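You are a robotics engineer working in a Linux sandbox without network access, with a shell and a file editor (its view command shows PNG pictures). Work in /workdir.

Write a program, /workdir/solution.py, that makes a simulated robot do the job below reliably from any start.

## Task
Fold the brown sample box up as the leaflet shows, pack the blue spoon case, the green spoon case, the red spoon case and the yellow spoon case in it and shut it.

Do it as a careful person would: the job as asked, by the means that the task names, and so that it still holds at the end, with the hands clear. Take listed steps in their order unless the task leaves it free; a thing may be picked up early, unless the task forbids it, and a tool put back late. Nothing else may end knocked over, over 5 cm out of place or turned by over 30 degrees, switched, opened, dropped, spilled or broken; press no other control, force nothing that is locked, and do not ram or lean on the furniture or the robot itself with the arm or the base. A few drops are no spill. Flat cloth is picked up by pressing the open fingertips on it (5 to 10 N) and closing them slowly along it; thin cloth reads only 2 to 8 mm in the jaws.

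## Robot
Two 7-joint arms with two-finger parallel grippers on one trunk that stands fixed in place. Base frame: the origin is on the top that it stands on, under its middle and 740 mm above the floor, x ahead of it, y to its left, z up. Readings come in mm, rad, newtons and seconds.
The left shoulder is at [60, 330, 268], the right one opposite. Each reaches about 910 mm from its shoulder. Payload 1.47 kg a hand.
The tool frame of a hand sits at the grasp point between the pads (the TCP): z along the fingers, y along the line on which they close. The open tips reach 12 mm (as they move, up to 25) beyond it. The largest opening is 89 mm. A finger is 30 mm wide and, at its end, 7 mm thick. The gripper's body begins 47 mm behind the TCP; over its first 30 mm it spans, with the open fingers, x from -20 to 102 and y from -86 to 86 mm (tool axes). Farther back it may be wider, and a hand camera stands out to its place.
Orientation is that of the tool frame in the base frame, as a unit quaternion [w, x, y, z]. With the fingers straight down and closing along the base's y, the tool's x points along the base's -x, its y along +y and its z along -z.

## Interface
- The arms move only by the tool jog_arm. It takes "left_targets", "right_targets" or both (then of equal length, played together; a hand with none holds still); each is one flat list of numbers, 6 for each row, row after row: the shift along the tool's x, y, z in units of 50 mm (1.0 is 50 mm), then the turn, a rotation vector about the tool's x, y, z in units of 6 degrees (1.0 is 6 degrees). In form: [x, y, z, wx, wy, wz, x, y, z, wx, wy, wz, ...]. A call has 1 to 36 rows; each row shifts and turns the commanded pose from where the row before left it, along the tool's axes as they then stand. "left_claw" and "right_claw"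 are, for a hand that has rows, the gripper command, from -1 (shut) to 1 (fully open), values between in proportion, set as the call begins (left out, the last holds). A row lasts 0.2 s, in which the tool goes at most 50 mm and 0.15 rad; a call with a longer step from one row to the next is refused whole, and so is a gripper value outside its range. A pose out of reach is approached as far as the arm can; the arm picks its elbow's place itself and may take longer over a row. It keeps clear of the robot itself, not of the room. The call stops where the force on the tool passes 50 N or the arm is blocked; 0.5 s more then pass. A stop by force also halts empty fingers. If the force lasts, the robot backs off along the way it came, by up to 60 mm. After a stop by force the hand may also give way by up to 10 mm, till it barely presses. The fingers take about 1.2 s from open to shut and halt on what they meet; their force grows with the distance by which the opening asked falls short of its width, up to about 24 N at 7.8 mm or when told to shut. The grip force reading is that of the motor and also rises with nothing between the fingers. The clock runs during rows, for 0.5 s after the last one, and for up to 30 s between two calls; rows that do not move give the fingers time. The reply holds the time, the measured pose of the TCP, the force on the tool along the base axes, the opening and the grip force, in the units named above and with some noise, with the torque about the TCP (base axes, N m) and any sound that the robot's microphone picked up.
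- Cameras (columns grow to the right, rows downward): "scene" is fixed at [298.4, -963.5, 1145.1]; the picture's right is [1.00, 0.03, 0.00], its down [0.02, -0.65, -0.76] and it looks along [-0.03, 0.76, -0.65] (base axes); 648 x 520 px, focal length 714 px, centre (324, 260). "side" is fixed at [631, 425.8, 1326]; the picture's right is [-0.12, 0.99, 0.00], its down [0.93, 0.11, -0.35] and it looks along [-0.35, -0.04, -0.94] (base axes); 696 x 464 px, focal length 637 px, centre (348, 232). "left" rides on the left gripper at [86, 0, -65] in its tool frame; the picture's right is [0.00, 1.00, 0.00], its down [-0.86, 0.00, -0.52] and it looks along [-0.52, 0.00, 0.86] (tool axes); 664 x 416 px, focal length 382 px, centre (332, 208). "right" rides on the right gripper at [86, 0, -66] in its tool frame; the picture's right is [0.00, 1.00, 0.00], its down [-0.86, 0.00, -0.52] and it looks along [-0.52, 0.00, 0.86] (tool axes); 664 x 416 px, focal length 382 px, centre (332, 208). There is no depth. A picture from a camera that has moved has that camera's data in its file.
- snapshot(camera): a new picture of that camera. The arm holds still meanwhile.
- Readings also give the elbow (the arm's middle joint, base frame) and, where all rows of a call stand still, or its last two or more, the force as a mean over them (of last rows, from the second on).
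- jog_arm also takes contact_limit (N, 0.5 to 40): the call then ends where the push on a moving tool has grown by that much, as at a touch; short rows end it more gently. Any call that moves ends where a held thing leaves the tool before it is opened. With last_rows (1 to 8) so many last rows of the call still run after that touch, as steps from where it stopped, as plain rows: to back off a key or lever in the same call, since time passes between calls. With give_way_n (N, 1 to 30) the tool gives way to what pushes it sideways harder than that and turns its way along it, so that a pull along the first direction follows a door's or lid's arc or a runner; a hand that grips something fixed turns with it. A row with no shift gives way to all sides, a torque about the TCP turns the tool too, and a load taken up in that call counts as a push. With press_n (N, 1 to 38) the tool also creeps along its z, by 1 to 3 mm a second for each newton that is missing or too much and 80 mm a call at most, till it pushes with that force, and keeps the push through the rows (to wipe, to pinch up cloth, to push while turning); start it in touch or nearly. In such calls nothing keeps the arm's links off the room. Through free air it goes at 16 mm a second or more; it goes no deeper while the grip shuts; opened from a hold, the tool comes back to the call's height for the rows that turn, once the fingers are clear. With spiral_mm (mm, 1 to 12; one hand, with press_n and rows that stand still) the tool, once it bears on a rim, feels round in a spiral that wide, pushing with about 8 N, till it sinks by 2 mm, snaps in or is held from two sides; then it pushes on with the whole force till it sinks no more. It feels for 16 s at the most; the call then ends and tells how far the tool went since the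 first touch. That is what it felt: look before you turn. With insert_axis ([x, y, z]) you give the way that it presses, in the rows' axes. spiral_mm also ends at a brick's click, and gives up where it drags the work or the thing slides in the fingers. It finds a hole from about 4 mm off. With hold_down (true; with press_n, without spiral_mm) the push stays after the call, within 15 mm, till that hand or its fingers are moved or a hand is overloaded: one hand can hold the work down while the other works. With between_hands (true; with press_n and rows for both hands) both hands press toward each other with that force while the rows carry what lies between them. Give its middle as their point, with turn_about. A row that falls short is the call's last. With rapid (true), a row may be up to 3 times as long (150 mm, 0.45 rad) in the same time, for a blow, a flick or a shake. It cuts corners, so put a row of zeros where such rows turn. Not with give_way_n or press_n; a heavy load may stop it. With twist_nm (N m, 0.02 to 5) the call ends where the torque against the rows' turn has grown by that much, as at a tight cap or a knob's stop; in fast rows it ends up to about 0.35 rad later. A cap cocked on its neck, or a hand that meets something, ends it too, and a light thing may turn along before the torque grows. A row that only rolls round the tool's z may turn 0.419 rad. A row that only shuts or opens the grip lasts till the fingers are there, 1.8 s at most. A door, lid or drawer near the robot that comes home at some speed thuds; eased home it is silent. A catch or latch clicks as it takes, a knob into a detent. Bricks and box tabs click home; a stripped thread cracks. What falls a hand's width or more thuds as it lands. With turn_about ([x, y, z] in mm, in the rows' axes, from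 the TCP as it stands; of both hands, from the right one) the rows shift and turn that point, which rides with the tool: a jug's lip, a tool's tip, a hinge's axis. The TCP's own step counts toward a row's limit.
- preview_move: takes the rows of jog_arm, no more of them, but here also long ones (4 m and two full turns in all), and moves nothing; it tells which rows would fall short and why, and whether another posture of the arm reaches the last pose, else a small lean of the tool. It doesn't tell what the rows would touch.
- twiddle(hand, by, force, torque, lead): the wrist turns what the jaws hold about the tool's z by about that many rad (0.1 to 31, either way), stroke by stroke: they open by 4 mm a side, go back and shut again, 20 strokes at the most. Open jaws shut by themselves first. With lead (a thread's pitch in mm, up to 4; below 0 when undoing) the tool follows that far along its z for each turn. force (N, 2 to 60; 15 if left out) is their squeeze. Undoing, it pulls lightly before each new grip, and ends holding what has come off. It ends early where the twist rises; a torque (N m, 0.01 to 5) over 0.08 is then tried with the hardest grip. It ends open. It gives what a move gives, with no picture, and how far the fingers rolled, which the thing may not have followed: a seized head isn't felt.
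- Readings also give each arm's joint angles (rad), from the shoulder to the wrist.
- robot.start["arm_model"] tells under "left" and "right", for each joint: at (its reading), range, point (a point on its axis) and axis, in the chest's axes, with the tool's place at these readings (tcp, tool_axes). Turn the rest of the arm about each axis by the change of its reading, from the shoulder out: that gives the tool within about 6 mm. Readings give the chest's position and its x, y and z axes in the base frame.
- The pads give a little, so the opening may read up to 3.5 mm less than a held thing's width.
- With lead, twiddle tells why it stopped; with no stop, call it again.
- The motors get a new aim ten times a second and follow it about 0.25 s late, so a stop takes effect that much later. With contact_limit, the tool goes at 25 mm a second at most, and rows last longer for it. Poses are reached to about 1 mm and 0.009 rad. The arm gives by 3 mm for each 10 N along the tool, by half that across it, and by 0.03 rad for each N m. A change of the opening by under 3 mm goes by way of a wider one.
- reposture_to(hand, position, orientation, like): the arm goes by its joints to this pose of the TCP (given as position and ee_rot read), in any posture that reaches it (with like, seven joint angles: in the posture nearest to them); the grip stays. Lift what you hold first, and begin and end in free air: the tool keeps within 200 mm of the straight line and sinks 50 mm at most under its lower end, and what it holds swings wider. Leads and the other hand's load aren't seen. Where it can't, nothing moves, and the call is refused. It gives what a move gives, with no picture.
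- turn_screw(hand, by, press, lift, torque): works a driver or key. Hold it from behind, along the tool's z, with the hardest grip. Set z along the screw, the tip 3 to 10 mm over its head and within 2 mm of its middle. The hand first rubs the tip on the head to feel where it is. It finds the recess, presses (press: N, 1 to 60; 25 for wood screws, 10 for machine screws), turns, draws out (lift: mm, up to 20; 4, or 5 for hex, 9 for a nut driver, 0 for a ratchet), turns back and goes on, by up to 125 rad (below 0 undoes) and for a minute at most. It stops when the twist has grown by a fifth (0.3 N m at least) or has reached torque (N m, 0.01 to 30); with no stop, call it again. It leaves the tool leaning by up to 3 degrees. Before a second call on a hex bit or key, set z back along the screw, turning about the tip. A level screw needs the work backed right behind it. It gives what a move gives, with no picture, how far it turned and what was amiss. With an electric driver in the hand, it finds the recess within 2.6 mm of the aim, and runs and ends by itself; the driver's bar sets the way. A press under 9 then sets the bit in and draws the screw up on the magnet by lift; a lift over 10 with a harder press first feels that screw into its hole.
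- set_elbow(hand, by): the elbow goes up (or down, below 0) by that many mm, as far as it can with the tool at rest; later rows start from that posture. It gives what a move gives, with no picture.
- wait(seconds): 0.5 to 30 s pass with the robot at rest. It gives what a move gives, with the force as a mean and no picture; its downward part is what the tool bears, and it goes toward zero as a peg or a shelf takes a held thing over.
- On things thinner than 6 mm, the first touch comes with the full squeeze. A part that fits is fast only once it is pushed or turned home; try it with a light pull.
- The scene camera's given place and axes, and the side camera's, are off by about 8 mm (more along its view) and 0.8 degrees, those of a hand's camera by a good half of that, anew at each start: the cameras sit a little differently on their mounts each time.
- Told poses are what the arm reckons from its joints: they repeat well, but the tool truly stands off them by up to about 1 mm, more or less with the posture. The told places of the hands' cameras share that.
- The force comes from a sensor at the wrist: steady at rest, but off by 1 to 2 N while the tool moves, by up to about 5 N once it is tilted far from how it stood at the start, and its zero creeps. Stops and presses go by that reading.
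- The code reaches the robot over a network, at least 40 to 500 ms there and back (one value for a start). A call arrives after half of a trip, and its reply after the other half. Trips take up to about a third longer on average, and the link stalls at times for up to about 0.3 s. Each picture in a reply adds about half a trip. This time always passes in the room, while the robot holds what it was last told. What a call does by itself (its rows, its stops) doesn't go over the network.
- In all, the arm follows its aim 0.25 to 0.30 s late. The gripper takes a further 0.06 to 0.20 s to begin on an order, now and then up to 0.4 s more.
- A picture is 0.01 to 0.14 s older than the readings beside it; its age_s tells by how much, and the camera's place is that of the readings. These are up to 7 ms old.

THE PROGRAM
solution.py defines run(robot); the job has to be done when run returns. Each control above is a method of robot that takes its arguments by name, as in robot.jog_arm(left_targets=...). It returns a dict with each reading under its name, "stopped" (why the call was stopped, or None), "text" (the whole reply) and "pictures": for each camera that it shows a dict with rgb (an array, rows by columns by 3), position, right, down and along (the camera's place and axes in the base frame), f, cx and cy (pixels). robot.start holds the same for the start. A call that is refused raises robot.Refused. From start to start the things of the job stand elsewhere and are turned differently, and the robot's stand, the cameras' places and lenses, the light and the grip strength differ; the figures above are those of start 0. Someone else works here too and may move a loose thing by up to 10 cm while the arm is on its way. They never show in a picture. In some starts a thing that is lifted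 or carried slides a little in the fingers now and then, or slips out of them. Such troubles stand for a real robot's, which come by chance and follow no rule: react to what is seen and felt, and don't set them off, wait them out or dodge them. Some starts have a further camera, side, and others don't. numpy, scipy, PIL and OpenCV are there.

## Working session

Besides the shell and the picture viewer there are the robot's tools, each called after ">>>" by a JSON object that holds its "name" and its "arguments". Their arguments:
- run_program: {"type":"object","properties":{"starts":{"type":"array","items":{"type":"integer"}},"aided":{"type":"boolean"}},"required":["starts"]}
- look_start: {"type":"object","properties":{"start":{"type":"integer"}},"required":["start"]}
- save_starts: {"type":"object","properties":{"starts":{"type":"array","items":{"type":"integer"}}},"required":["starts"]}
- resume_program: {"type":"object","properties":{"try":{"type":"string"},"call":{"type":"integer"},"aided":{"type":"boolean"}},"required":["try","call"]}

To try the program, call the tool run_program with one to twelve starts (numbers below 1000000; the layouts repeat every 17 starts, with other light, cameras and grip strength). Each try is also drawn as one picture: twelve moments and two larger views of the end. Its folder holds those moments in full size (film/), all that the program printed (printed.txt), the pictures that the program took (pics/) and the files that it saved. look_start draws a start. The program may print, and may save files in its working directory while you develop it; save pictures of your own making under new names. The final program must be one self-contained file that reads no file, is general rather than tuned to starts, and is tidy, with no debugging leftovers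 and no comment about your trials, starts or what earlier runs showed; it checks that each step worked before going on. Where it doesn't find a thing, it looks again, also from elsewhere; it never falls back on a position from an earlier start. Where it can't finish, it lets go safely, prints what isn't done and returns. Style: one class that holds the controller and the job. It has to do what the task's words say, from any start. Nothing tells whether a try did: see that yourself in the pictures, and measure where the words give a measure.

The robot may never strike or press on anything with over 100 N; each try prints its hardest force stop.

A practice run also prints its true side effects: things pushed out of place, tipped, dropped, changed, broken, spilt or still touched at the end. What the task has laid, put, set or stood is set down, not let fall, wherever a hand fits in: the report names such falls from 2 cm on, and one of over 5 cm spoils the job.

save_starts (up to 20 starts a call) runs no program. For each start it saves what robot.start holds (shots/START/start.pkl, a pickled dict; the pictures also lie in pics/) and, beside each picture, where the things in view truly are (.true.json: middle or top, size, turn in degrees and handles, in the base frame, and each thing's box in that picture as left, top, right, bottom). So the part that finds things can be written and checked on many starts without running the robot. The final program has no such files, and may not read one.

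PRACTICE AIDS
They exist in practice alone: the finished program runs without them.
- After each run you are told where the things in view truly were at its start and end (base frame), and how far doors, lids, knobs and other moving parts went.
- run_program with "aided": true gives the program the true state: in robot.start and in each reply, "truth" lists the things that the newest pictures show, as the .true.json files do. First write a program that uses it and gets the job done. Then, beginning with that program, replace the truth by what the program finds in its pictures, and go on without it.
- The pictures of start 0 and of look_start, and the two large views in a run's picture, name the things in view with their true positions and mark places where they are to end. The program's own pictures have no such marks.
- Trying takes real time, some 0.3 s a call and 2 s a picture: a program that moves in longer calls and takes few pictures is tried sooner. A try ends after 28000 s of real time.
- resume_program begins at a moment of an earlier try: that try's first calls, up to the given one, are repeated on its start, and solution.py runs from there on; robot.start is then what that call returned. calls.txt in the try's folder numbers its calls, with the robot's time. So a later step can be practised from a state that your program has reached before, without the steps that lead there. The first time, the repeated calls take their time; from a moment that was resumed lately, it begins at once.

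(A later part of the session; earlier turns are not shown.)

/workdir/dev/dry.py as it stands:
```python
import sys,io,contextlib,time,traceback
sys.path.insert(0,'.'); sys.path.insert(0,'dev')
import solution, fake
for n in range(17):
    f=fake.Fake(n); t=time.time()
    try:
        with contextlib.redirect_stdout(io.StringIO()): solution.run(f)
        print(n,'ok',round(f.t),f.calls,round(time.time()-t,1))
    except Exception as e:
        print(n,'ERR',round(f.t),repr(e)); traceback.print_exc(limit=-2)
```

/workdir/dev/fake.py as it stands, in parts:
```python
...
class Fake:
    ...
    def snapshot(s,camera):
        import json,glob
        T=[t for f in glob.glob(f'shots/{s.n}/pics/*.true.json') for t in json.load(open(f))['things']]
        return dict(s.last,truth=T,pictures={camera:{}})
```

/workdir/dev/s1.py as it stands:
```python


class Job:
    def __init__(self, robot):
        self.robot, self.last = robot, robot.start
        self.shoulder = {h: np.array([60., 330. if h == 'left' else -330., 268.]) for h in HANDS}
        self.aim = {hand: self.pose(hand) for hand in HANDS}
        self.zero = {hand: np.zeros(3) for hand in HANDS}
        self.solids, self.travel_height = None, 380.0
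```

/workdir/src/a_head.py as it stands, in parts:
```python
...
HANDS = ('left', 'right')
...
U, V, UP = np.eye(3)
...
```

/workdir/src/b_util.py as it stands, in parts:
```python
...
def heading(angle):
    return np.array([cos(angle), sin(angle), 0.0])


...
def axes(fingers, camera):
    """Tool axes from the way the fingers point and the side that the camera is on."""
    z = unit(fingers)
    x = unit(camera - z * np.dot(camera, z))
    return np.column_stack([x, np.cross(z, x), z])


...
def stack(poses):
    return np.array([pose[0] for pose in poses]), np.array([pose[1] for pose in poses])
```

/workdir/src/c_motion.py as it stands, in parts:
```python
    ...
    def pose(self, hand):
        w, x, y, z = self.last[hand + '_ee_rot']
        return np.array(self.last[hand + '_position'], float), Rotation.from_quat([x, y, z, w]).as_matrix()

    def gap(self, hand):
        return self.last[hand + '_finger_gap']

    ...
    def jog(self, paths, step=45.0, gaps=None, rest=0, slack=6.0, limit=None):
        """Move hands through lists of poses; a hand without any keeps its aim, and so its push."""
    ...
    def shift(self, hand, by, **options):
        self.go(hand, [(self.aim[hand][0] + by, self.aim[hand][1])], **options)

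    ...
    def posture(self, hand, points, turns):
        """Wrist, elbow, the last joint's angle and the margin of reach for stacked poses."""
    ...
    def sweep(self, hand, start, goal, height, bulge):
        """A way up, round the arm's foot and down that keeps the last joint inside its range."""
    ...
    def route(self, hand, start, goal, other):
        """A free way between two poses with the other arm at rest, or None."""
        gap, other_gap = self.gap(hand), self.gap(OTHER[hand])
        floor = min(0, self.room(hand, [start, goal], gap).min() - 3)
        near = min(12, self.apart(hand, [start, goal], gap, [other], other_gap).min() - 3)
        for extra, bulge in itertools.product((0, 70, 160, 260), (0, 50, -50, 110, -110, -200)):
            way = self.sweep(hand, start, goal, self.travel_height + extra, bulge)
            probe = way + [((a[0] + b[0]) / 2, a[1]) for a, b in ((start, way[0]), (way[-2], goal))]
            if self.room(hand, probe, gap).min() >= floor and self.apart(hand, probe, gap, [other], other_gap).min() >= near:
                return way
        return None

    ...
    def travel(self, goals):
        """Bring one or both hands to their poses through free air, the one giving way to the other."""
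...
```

View /workdir/v/m.png

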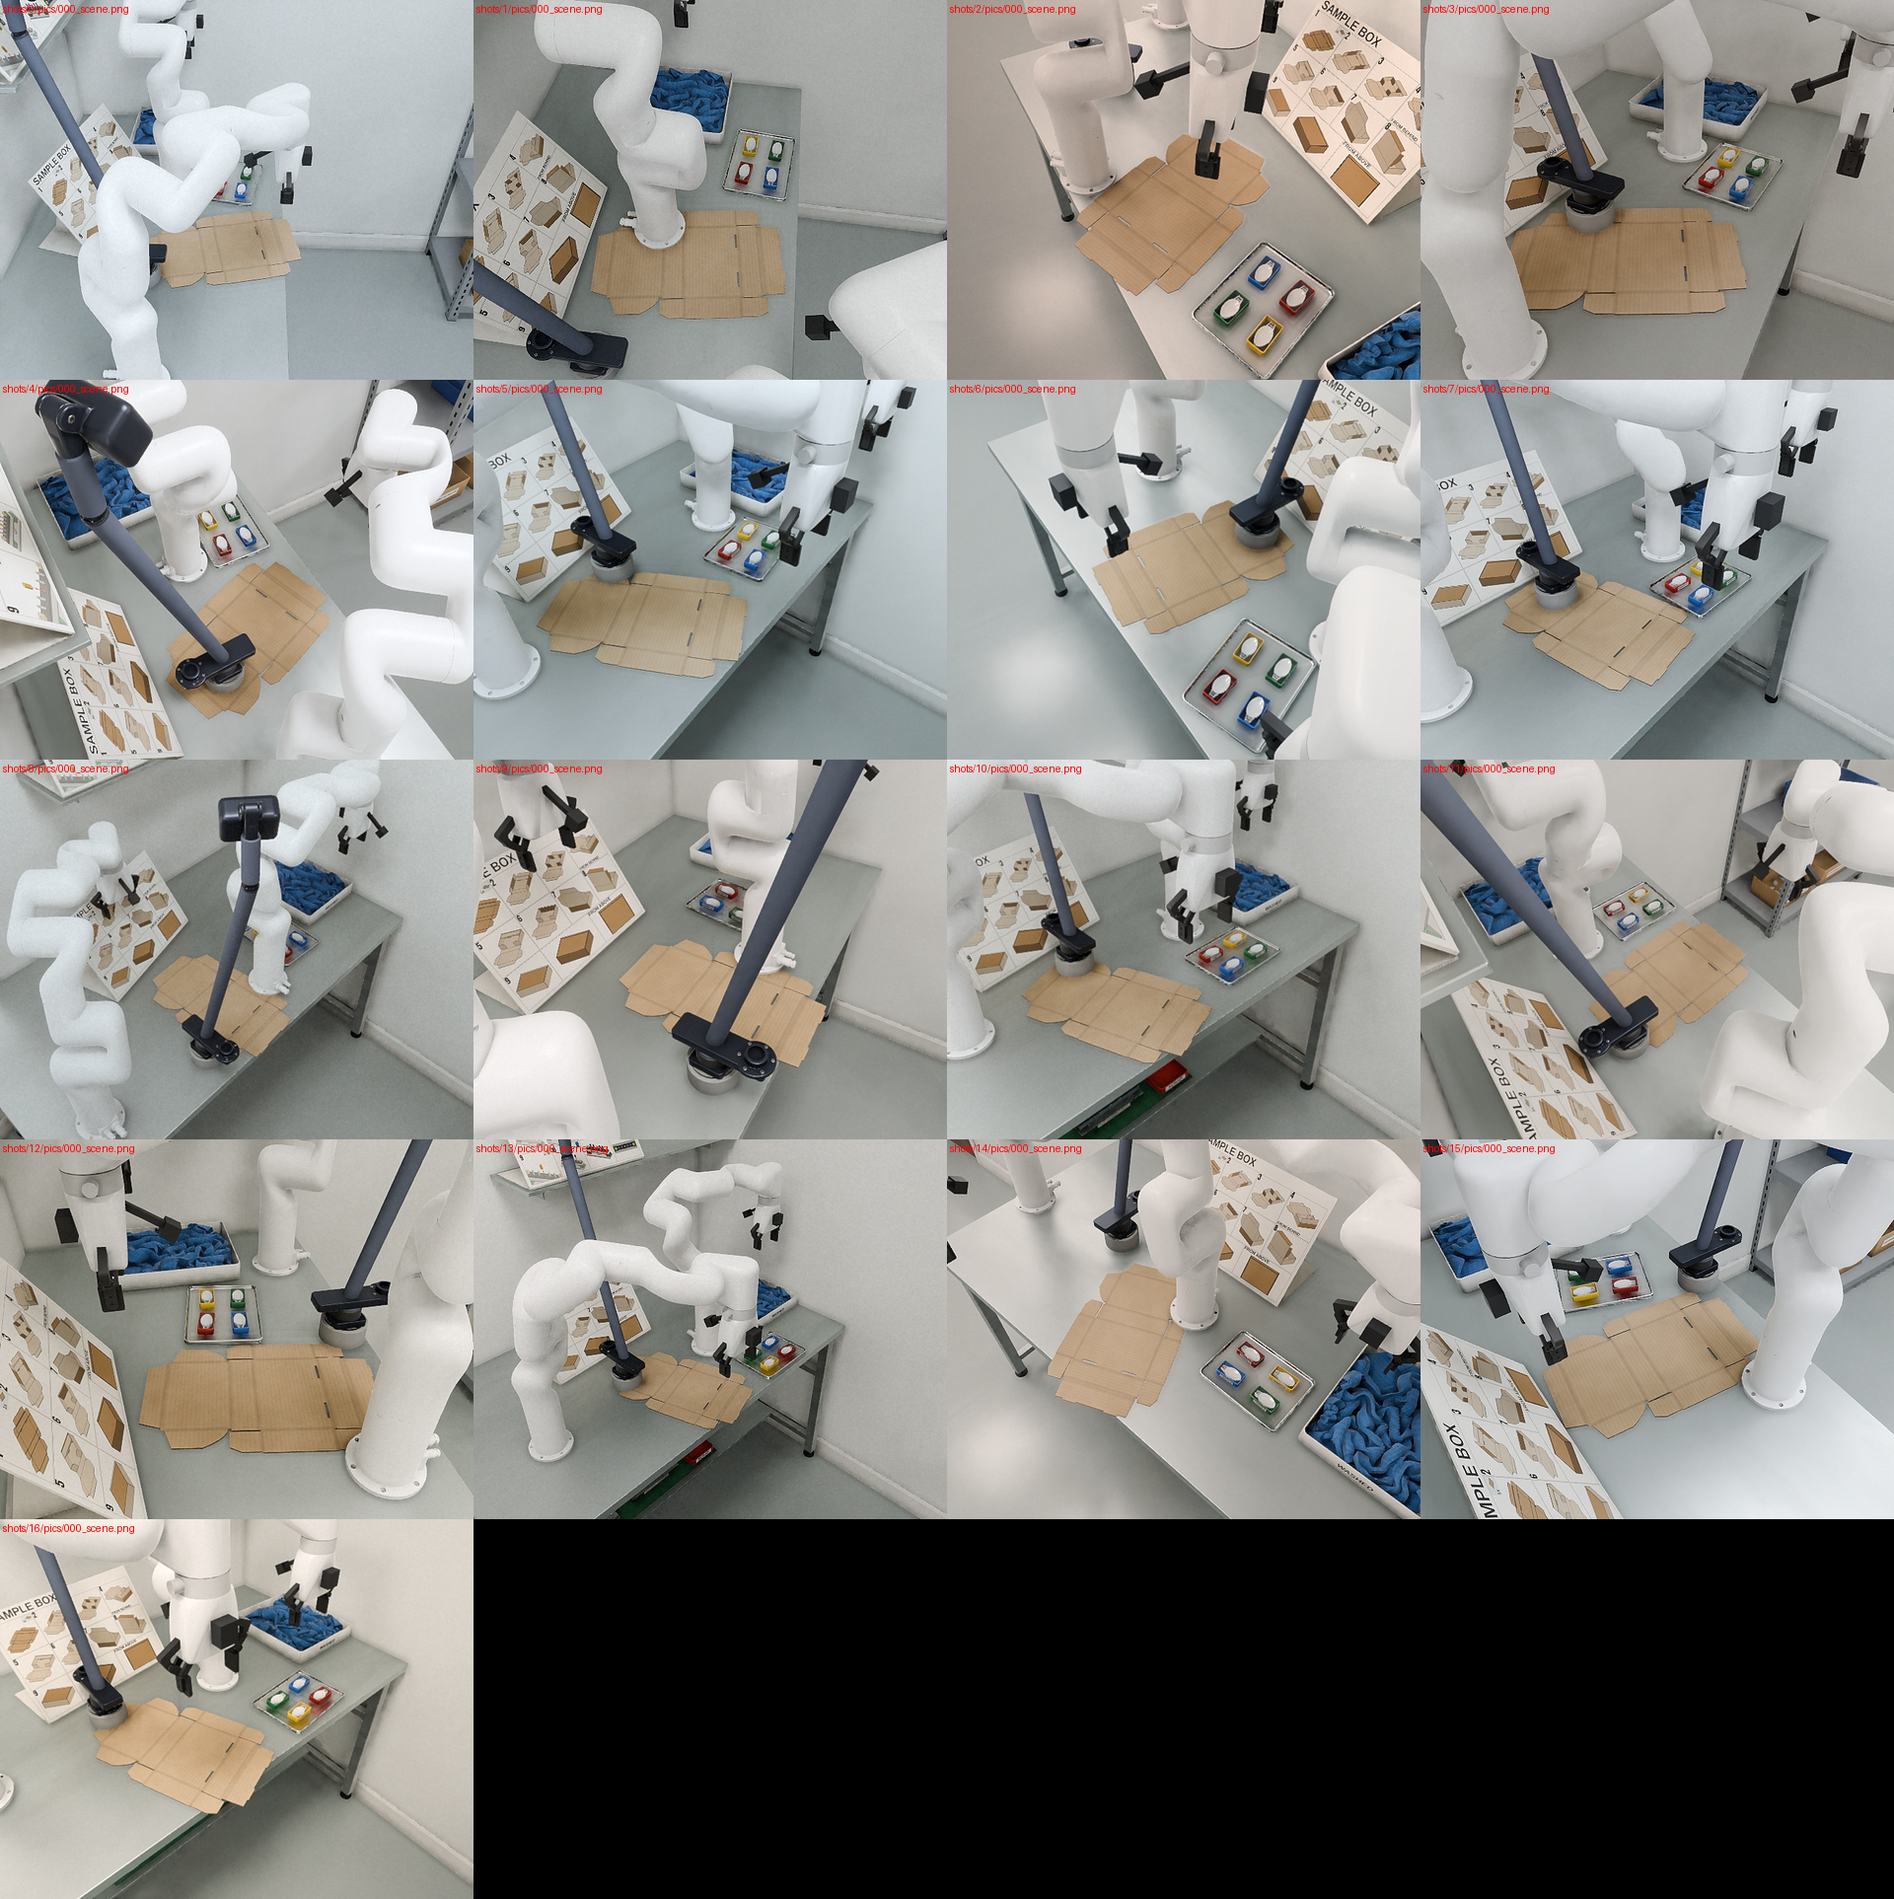

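```bash
cd /workdir; for f in e11 e12 e14 e15 e16 e17 e19 e20 e22 e23; do echo "#### $f"; cat dev/$f.py; done
```

```text
#### e11
def run(robot):
    b=B(robot); truth(b)
    X=[1,0,0]
    H=Hinge(b,(20,-91.5),(0,-1),47,X)
    transit(b,'right',*H.at(61,50),claw=-1,say=False,high=150)
    transit(b,'left',*b.tip((20,65,10),[0,-sd(15),-cd(15)],[-1,0,0]),claw=-1,say=False)
    hold(b,'left',28)
    for N in (14,12,16):
        lift(b,'right',H,N,40)
        if ang(b,'left side')>7: break
    else: return
    over(b,'right',H,ang(b,'left side'))
    unhold(b)
    H=Hinge(b,(35,91.5),(0,1),47,X)
    transit(b,'left',*H.at(61,70),say=False,high=100)
    b.go('right',[b.tip((35,-50,70),[0,sd(15),-cd(15)],X),b.tip((35,-50,10),[0,sd(15),-cd(15)],X)],say=False)
    hold(b,'right',28)
    for N in (14,12,16):
        lift(b,'left',H,N,40)
        if ang(b,'right side')>7: break
    else: return
    over(b,'left',H,ang(b,'right side'))
    truth(b,('scene','left','right'))
    ear(b,'left',1,1,X)
    truth(b,('scene','left','right'))
#### e12
def run(robot):
    b=B(robot); truth(b,('scene','left','right'))
    X=[1,0,0]; Y=[0,1,0]
    b.holder='right'; rehold(b,'right')
    ear(b,'left',-1,1,X,165)
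    unhold(b)
    b.go('right',[b.tip((0,-120,75),D,X)],say=False)
    b.go('left',[b.tip((10,50,75),[0,-sd(15),-cd(15)],X),b.tip((10,50,12),[0,-sd(15),-cd(15)],X)],say=False)
    hold(b,'left',16)
    ear(b,'right',1,-1,X,165)
    ear(b,'right',-1,-1,X,165)
    unhold(b)
    b.go('left',[b.tip((100,100,90),D,X)],say=False)
    Z=unit([.15,.2,-1])
    b.go('right',[b.tip((-25,-20,75),Z,X),b.tip((-25,-20,12),Z,X)],say=False)
    hold(b,'right',22)
    truth(b,('scene','left','right'))
    b.rel('right',[-50,0,0],step=5); truth(b,('scene','left','right'),'drag')
    unhold(b)
    b.go('right',[b.tip((-25,-20,75),Z,X),b.tip((-25,-20,12),Z,X)],say=False)
    hold(b,'right',25)
    H=Hinge(b,(66.5,0),(1,0),99,Y)
    transit(b,'left',*H.at(120,70),say=False,high=100)
    for N in (11,8,14):
        lift(b,'left',H,N,40,steps=(5,6,7,8))
        if ang(b,'front wall')+ang(b,'wall top')>5: break
    truth(b,('scene','left','right'))
#### e14
def run(robot):
    b=B(robot); truth(b,('scene','left','right'))
    X=[1,0,0]; Y=[0,1,0]; h='left'
    b.holder='right'; unhold(b)
    Z=unit([.25,0,-1])
    b.go('right',[b.tip((-25,-48,75),Z,[0,-1,0]),b.tip((-25,-48,14),Z,[0,-1,0])],say=False)
    hold(b,'right',22)
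    H=Hinge(b,(113.5,15),(1,0),52,Y)
    b.go(h,[H.at(70,40)],say=False)
    lift(b,h,H,12,50,steps=(10,12,13,15))
    if ang(b,'wall top')<7: return
    F=Hinge(b,(0,30),(1,0),99,Y)
    b.go(h,[F.at(149,40)],claw=cl(60),still=4,say=False)
    b.go(h,[F.at(149,1.5)],step=10)
    b.go(h,[F.at(135,2),F.at(116,8)],step=5); truth(b,(h,),'in')
    b.go(h,[F.at(116,14)],claw=-1,still=4); truth(b,(h,),'pinch')
    for A in ((10,20,30),(40,50,60),(70,80,90)):
        b.go(h,[F.at(68+48*cd(a),14+47*sd(a)) for a in A],step=5); truth(b,(h,),'arc')
    truth(b,('scene','right'))
    b.go(h,[F.at(72,70)],claw=cl(40),still=3)
    b.go(h,[F.at(85,110)]); truth(b,(h,'scene'),'free')
    o=20+7
    b.go(h,[F.at(140+o,110),F.at(140+o,58)],say=False)
    b.go(h,[F.at(100+o,68),F.at(70+o,78)],step=6); truth(b,(h,),'held')
    b.go(h,[F.at(63.5+33*cd(a)+o,48.5+33*sd(a)) for a in (100,115,130,145,160)],step=6); truth(b,(h,'scene'),'held')
    b.go(h,[F.at(58,50)],step=3); truth(b,(h,),'flat')
    b.go(h,[F.at(56,37)],step=3); truth(b,(h,),'down')
    b.go(h,[F.at(56,24)],step=3); truth(b,(h,'scene'),'down')
    b.rel('right',[0,0,8],say=False); b.holder=None; b.go('right',[b.tip((-30,-55,80),Z,[0,-1,0])],say=False)
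    b.go(h,[F.at(63.5,20)],claw=-1,step=4,still=4); print(b.last['text'][-300:]); truth(b,(h,'scene'),'pinch')
    b.claw(h,cl(30)); b.rel(h,[0,0,60]); truth(b,(h,'scene','right'),'free')
#### e15
def run(robot):
    b=B(robot); truth(b,('scene','left','right'))
    X=[1,0,0]; Y=[0,1,0]; h='left'
    F=Hinge(b,(0,30),(1,0),99,Y)
    b.go(h,[F.at(56,16)],step=2); truth(b,(h,),'down')
    b.go(h,[F.at(56,8)],step=2); truth(b,(h,),'down')
    b.go(h,[F.at(63.5,8)],claw=-1,step=2,still=4); print(b.last['text'][:900]); truth(b,(h,'scene'),'pinch')
    b.go(h,[F.at(63.5,8)],claw=cl(24),still=4); truth(b,(h,),'open')
#### e16
def crease(b,h,H,name,top):
    for N in (14,12,16):
        lift(b,h,H,N,40)
        if ang(b,name)>7: break
    else: raise SystemError('no lift')
    over(b,h,H,ang(b,name),top,r=28)
def run(robot):
    b=B(robot); truth(b,('scene','left','right'))
    X=[1,0,0]; Y=[0,1,0]; h='left'
    b.rel(h,[0,0,80],say=False)
    transit(b,'right',np.array([300,-280,170.]),frame(D,[1,0,0]),say=False)
    transit(b,h,*b.tip((63.5,0,70),D,[0,-1,0]),high=120,say=False)
    b.go(h,[b.tip((63.5,0,14),D,[0,-1,0])],step=15)
    b.claw(h,-1,3)
    O0=b.O.copy(); y0=b.T['brown sample box']['yaw']; W=[]
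    for t in np.linspace(0,1,14)[1:]:
        b.O=O0+(np.array([222,95,0])-O0)*t+[20*np.sin(np.pi*t),0,0]; b.Rb=rot([0,0,1],y0+(190-y0)*t-90); W.append(b.tip((63.5,0,15),D,[0,-1,0]))
    b.go(h,W); b.claw(h,cl(24),2); b.rel(h,[0,0,80],say=False); truth(b,('scene','left','right'),'moved')
    # wing on the pole side
    H=Hinge(b,(-185,87),(0,1),39,[-1,0,0])
    Z=[0,sd(15),-cd(15)]
    transit(b,'left',*b.tip((-170,-55,12),Z,[-1,0,0]),claw=-1,say=False,high=120)
    transit(b,'right',*H.at(55,50),say=False,high=120)
    hold(b,'left',25)
    crease(b,'right',H,'right lid wing',168)
    unhold(b)
    H=Hinge(b,(-185,-87),(0,-1),39,[-1,0,0])
    b.go('left',[H.at(55,75)],say=False)
    Z=[0,-sd(15),-cd(15)]
    b.go('right',[b.tip((-170,50,75),Z,[-1,0,0]),b.tip((-170,50,12),Z,[-1,0,0])],say=False)
    hold(b,'right',25)
    crease(b,'left',H,'left lid wing',168)
    unhold(b)
    H=Hinge(b,(-236,-25),(-1,0),38,[0,-1,0])
    b.go('left',[b.tip((-90,-150,120),D,[-1,0,0])],say=False)
    transit(b,'right',*H.at(55,70),say=False,high=120)
    Z=[-sd(15),0,-cd(15)]
    transit(b,'left',*b.tip((-122,10,12),Z,[0,-1,0]),say=False,high=120)
    hold(b,'left',25)
    crease(b,'right',H,'lid flap',168)
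    truth(b,('scene','left','right'))
#### e17
def run(robot):
    b=B(robot); truth(b,('scene','left','right'))
    X=[1,0,0]; Y=[0,1,0]
    b.holder='left'; unhold(b)
    transit(b,'right',np.array([300,-280,170.]),frame(D,[1,0,0]),say=False)
    T=truth(b,('scene',)); h='left'
    for n,(u,v) in zip(('blue','green','red','yellow'),((-27,-38),(-27,38),(21,-38),(21,38))):
        c=T[n+' spoon case']; R=frame(D,[-cd(c['yaw']),-sd(c['yaw']),0]); p=np.array([*c['centre'][:2],35.])
        transit(b,h,p+[0,0,40],R,high=110,claw=cl(56),say=False)
        b.go(h,[(p,R)],step=20,still=3,say=False); f0=b.last['left_mean force']
        b.claw(h,-1,1); b.rel(h,[0,0,70],still=4,say=False); print('weight',np.array(b.last['left_mean force'])-f0, b.last['left_mean force'],f0)
        p,R=b.tip((u,v,10.5),D,[0,-1,0])
        transit(b,h,p+[0,0,12],R,high=105,say=False); b.go(h,[(p,R)],step=4)
        b.claw(h,cl(42),2); b.rel(h,[0,0,70],say=False)
    truth(b,('scene','left'))
    Z=[-sd(0),0,-cd(0)]
    b.go(h,[b.tip((63.5,0,75),D,[0,-1,0])],claw=cl(22),say=False)
    b.go(h,[b.tip((63.5,0,14),D,[0,-1,0])],step=15); b.claw(h,-1,1); b.holder='left'
    h='right'
    def P(a,lam,d=14):
        r=np.array([-cd(a),0,sd(a)]); n=np.array([sd(lam),0,cd(lam)])
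        return b.tip(np.array([-66.5,0,1.5])+169.5*r+d*n,-n,[0,-1,0])
    transit(b,h,*P(0,-3,50),claw=cl(24),high=110,say=False)
    b.go(h,[P(0,-3)],step=15); b.claw(h,-1,1)
    for A in ((5,10,15),(20,25,30),(35,40,45)):
        b.go(h,[P(a,a*.8-3) for a in A],step=10); truth(b,(h,'left'),'raise')
    b.go(h,[P(a,a*.8-3) for a in (40,30,22)],step=10); truth(b,(h,'left'),'lower')
    b.claw(h,cl(30),1); b.go(h,[P(22,15,70)]); truth(b,(h,'left','scene'),'free')
#### e19
def lidstate(b,cams,tag):
    T=truth(b,cams,tag); t=T.get('brown sample box lid')
    if not t: return None
    c=b.Rb.T@(np.array(t['centre'])-b.O); L=t['now']
    bw=np.degrees(np.arctan2(c[2]-1.5,-(c[0]+66.5))-np.arctan2(61*sd(L),47+61*cd(L)))
    e=np.array([-66.5-47*cd(bw)-122.5*cd(bw+L),1.5+47*sd(bw)+122.5*sd(bw+L)])
    print('     BW %.0f LID %.0f end'%(bw,L),e); return bw,L,e
def run(robot):
    b=B(robot); h='right'; b.holder='left'
    bw,L,e=lidstate(b,('scene','left'),'start')
    a0=np.degrees(np.arctan2(e[1],-e[0]-66.5))
    def Q(a,lam,R=166,m=20):
        c=np.array([-66.5,0,1.5])+R*np.array([-cd(a),0,sd(a)]); z=np.array([sd(lam),0,-cd(lam)]); n=np.array([cd(lam),0,sd(lam)])
        return b.tip(c+z*m-n*12,z,[0,-1,0])
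    b.go(h,[Q(a0+20,10,215),Q(a0,30,200,25),Q(a0-1,30,172,25)],claw=-1); lidstate(b,(h,'left'),'at')
    for A in ((20,25,30,35,40),(45,50,55,60),(65,70,75,80),(85,90,95)):
        b.go(h,[Q(a,30-max(0,a-50)/2,169-a/12,25) for a in A],step=10); lidstate(b,(h,'left'),'push')
    b.go(h,[Q(a,30-max(0,a-50)/2,172-a/12,25) for a in (80,65,50,40)]); lidstate(b,(h,'left','scene'),'back')
    b.holder=None; b.claw('left',cl(24),2); b.rel('left',[0,0,60],say=False)
    Z=[-sd(30),0,-cd(30)]
    b.go('left',[b.tip((90,0,70),Z,[0,-1,0]),b.tip((75.5,0,28),Z,[0,-1,0])],claw=-1,step=15)
    for A in ((45,50,55,60),(65,70,75,80),(85,90,95)):
        b.go(h,[Q(a,30-max(0,a-50)/2,169-a/12,25) for a in A],step=10); lidstate(b,(h,'left'),'push')
    Z=[sd(8),0,-cd(8)]
    for A in ((110,120),(130,140),(150,155),(160,165),(170,175),(178,180)):
        b.go(h,[b.tip((-66.5-90*cd(a)-5*sd(a),0,48.5+90*sd(a)-2*cd(a)),Z,[0,-1,0]) for a in A],step=6); lidstate(b,(h,'left','scene'),'shut')
        if b.F(h)[2]>12: break
    print(b.last['text'][:200])
#### e20
def lidstate(b,cams,tag):
    T=truth(b,cams,tag); t=T.get('brown sample box lid')
    if not t: return None
    c=b.Rb.T@(np.array(t['centre'])-b.O); L=t['now']
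    bw=np.degrees(np.arctan2(c[2]-1.5,-(c[0]+66.5))-np.arctan2(61*sd(L),47+61*cd(L)))
    e=np.array([-66.5-47*cd(bw)-122.5*cd(bw+L),1.5+47*sd(bw)+122.5*sd(bw+L)])
    print('     BW %.0f LID %.0f end'%(bw,L),e); return bw,L,e
def must(b,h):
    if b.last['stopped'] or np.linalg.norm(b.pose(h)[0]-b.cmd[h][0])>6: raise SystemError('short')
def carry(b,h,O1,y1,f):
    O0=b.O.copy(); y0=b.T['brown sample box']['yaw']%360; W=[]
    for t in np.linspace(0,1,8)[1:]:
        b.O=O0+(np.array(O1)-O0)*t; b.Rb=rot([0,0,1],y0+(y1-y0)*t-90); W.append(f())
    b.go(h,W); must(b,h)
def Q(b,t,lid=None,lam=20,r=95):
    lid=t if lid is None else lid
    C=np.array([-66.5-47*cd(t),0,1.5+47*sd(t)]); d=np.array([-cd(t+lid),0,sd(t+lid)]); o=np.array([-sd(t+lid),0,-cd(t+lid)])
    z=np.array([sd(lam),0,-cd(lam)]); n=np.array([cd(lam),0,sd(lam)])
    w=np.clip((t+lid-70)/30,0,1)
    return b.tip((1-w)*(C+122.5*d+z*27-n*12)+w*(C+r*d+1.5*o-6.5*n*(1 if t+lid<150 else 1)),z,[0,-1,0])
def run(robot):
    b=B(robot); h='right'
    lidstate(b,('scene','left'),'start')
    b.go(h,[(np.array([370,-290,170.]),b.Rb@frame(D,[0,-1,0]))],say=False)
    carry(b,'left',[272,-15,0],197,lambda:b.tip((63.5,0,15),D,[0,-1,0]))
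    b.claw('left',cl(24),2); b.rel('left',[20,0,70],say=False) if False else b.rel('left',[0,0,60],say=False)
    lidstate(b,('scene','left'),'moved')
    Z=[-sd(22),0,-cd(22)]
    transit(b,'left',*b.tip((100,0,70),Z,[1,0,0],L=15),claw=cl(80),high=110); must(b,'left')
    b.go('left',[b.tip((95,0,28),Z,[1,0,0],L=15),b.tip((83,0,28),Z,[1,0,0],L=15)],step=10); must(b,'left')
    b.go(h,[Q(b,15),Q(b,23)]); must(b,h)
    for A in ((27,31,35,40),(45,50,55),(60,64,68)):
        b.go(h,[Q(b,a) for a in A],step=10); must(b,h); lidstate(b,(h,'left'),'push')
    for A in ((70,76),(72,82),(73,87),(75,89),(77,90),(80,90),(84,90)):
        b.go(h,[Q(b,*A)],step=3); must(b,h); lidstate(b,(h,'left'),'shut')
        if b.F(h)[2]>8: break
    lidstate(b,('scene',),'end')
#### e22
def lidstate(b,cams,tag):
    T=truth(b,cams,tag); t=T.get('brown sample box lid')
    if not t: return None
    c=b.Rb.T@(np.array(t['centre'])-b.O); L=t['now']
    bw=np.degrees(np.arctan2(c[2]-1.5,-(c[0]+66.5))-np.arctan2(61*sd(L),47+61*cd(L)))
    e=np.array([-66.5-47*cd(bw)-122.5*cd(bw+L),1.5+47*sd(bw)+122.5*sd(bw+L)])
    print('     BW %.0f LID %.0f end'%(bw,L),e); return bw,L,e
def must(b,h):
    if b.last['stopped'] or np.linalg.norm(b.pose(h)[0]-b.cmd[h][0])>6: raise SystemError('short')
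def carry(b,h,O1,y1,f):
    O0=b.O.copy(); y0=b.T['brown sample box']['yaw']%360; W=[]
    for t in np.linspace(0,1,8)[1:]:
        b.O=O0+(np.array(O1)-O0)*t; b.Rb=rot([0,0,1],y0+(y1-y0)*t-90); W.append(f())
    b.go(h,W); must(b,h)
def Q(b,t,lid=None,lam=30,r=80,g=84):
    lid=t if lid is None else lid
    C=np.array([-66.5-47*cd(t),0,1.5+47*sd(t)]); d=np.array([-cd(t+lid),0,sd(t+lid)]); o=np.array([-sd(t+lid),0,-cd(t+lid)])
    z=np.array([sd(lam),0,-cd(lam)]); n=np.array([cd(lam),0,sd(lam)])
    w=np.clip((t+lid-60)/50,0,1)
    return b.tip((1-w)*(C+122.5*d+z*27-n*12)+w*(C+(r+6)*d+1.5*o-6.5*n),z,[0,-1,0],L=tipz(g),dy=-g/2)
def E(b,lid,u=3.5,lam=30,g=84):
    return b.tip((u,0,48.5+((u+66.5)*cd(lid)+1.5)/sd(lid)),[sd(lam),0,-cd(lam)],[0,-1,0],L=tipz(g),dy=-g/2)
def run(robot):
    b=B(robot); h='right'
    lidstate(b,('scene','left'),'start')
    b.go(h,[Q(b,15),Q(b,23)],claw=cl(84)); must(b,h)
    for A in ((27,31,35,40),(45,50,55),(60,64,68)):
        b.go(h,[Q(b,a) for a in A],step=10); must(b,h); lidstate(b,(h,'left'),'push')
    b.go(h,[E(b,55,-15),E(b,62,-5),E(b,68)],step=5); must(b,h); lidstate(b,(h,'left'),'ready')
    Z=[-sd(22),0,-cd(22)]
    def C(u,z): return b.tip((u,0,z),Z,[1,0,0],L=tipz(80),dx=-15)
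    b.go('left',[C(78,35),C(78,68)],step=10); must(b,'left'); lidstate(b,('left','right'),'up')
    for u in (60,53):
        b.go('left',[C(u,68)],step=3); must(b,'left'); print(b.Rb.T@b.F('right')); lidstate(b,('left','right'),'flap')
    for a in (72,76):
        b.go(h,[E(b,a)],step=1.5); lidstate(b,('left','right'),'down')
        if b.F(h)[2]>12: return
    b.go('left',[C(80,72),C(90,85)],step=8); lidstate(b,('left','right'),'away')
    for a in (80,84,87,89,90,91,92):
        b.go(h,[E(b,a)],step=1.5); lidstate(b,('left',),'down')
        if 'click' in b.last['text'] or 'sound' in b.last['text']: print(b.last['text'][-400:])
        if b.F(h)[2]>12: break
    b.rel(h,[-2,0,10],step=2); lidstate(b,('left','right'),'up')
    b.rel(h,[-20,0,50],step=6); lidstate(b,('left','right','scene'),'free')
    b.last=robot.wait(seconds=5); lidstate(b,('left','right','scene'),'free')
#### e23
def lidstate(b,cams,tag):
    T=truth(b,cams,tag); t=T.get('brown sample box lid')
    if not t: return None
    c=b.Rb.T@(np.array(t['centre'])-b.O); L=t['now']
    bw=np.degrees(np.arctan2(c[2]-1.5,-(c[0]+66.5))-np.arctan2(61*sd(L),47+61*cd(L)))
    e=np.array([-66.5-47*cd(bw)-122.5*cd(bw+L),1.5+47*sd(bw)+122.5*sd(bw+L)])
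    print('     BW %.0f LID %.0f end'%(bw,L),e); return bw,L,e
def must(b,h):
    if b.last['stopped'] or np.linalg.norm(b.pose(h)[0]-b.cmd[h][0])>6: raise SystemError('short')
def carry(b,h,O1,y1,f):
    O0=b.O.copy(); y0=b.T['brown sample box']['yaw']%360; W=[]
    for t in np.linspace(0,1,8)[1:]:
        b.O=O0+(np.array(O1)-O0)*t; b.Rb=rot([0,0,1],y0+(y1-y0)*t-90); W.append(f())
    b.go(h,W); must(b,h)
def Q(b,t,lid=None,lam=30,r=80,g=84):
    lid=t if lid is None else lid
    C=np.array([-66.5-47*cd(t),0,1.5+47*sd(t)]); d=np.array([-cd(t+lid),0,sd(t+lid)]); o=np.array([-sd(t+lid),0,-cd(t+lid)])
    z=np.array([sd(lam),0,-cd(lam)]); n=np.array([cd(lam),0,sd(lam)])
    w=np.clip((t+lid-60)/50,0,1)
    return b.tip((1-w)*(C+122.5*d+z*27-n*12)+w*(C+(r+6)*d+1.5*o-6.5*n),z,[0,-1,0],L=tipz(g),dy=-g/2)
def E(b,lid,u=3.5,lam=30,g=84):
    return b.tip((u,0,48.5+((u+66.5)*cd(lid)+1.5)/sd(lid)),[sd(lam),0,-cd(lam)],[0,-1,0],L=tipz(g),dy=-g/2)
def run(robot):
    b=B(robot); h='right'
    lidstate(b,('scene','left'),'start')
    for i in range(8):
        b.rel(h,[0,0,-1],step=.5); lidstate(b,('left',),'down')
        print([l for l in b.last['text'].split('\n') if not l.startswith(('left','right','chest','time','stops'))])
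        if b.F(h)[2]>15: break
    b.last=robot.wait(seconds=5)
    b.rel(h,[-2,0,15],step=2); lidstate(b,('left','right'),'up')
    b.rel(h,[-10,0,20],step=6); lidstate(b,('left','right','scene'),'free')
```

```bash
cd /workdir; python - <<'E'
s=open('src/c_motion.py').read()
s=s.replace("""        for extra, bulge in itertools.product((0, 70, 160, 260), (0, 50, -50, 110, -110, -200)):
            way = self.sweep(hand, start, goal, self.travel_height + extra, bulge)
""","""        for extra, bulge in itertools.product((0, 70, 160), (0, -50, 50, -110)):
            way = self.sweep(hand, start, goal, min(self.travel_height + extra, 280), bulge)
""")
open('src/c_motion.py','w').write(s)
E
cat > dev/s1run.py <<'E'

def run(robot):
    import pickle,time
    np.set_printoptions(precision=2,suppress=True,linewidth=200)
    j=Job(robot); P=[]; T={}; j.travel_height=270
    def snap(h,tag):
        o=robot.snapshot(camera=h); p=dict(o['pictures'][h]); p.update(hand=h,tag=tag,pose={k:j.pose(k) for k in HANDS},elbow={k:j.last[k+'_elbow'] for k in HANDS},q={k:j.last[k+'_joint angles'] for k in HANDS},gap={k:j.gap(k) for k in HANDS}); P.append(p)
        for t in o['truth']: T[t['name']]=t
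        w,e,r,m=j.posture(h,*stack([j.pose(h)]))
        if tag=='a': print(h,tag,'real',round(time.time())%10000,'elbow',e[0]-j.last[h+'_elbow'],'roll',r,m,np.array(j.last[h+'_joint angles']))
    def pair(h,x,y,d):
        s=1 if h=='left' else -1
        j.travel({h:(np.array([x,s*y,270.]),axes(-UP,-heading(s*d)))}); snap(h,'a')
        k=j.aim[h][1][:,1]; j.shift(h,k*50*np.sign(k[0]+.01)); snap(h,'b')
    try:
        j.jog({},gaps={h:0 for h in HANDS},rest=1)
        j.travel({h:(np.array([300,s*330,270.]),axes(-UP,-heading(s*90))) for h,s in zip(HANDS,(1,-1))})
        for h in HANDS:
            pair(h,300,330,90); pair(h,300,330,-100)
            pair(h,270,110,-90); pair(h,270,110,180); pair(h,270,110,10)
            s=1 if h=='left' else -1
            j.travel({h:(np.array([300,s*330,270.]),axes(-UP,-heading(s*90)))})
    except RuntimeError as e: print(e)
    finally:
        pickle.dump((P,T),open('survey.pkl','wb'))
E
cat src/a_head.py src/b_util.py dev/s1.py src/c_motion.py dev/s1run.py > solution.py; python dev/dry.py | tr '\n' ';'
```

```text
0 ok 72 26 0.2;1 ok 72 26 0.2;2 ok 72 26 0.1;3 ok 72 26 0.1;4 ok 72 26 0.2;5 ok 72 26 0.2;6 ok 72 26 0.1;7 ok 72 26 0.1;8 ok 72 26 0.2;9 ok 72 26 0.2;10 ok 72 26 0.2;11 ok 72 26 0.2;12 ok 66 25 0.2;13 ok 72 26 0.1;14 ok 72 26 0.1;15 ok 66 25 0.1;16 ok 72 26 0.1;
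```

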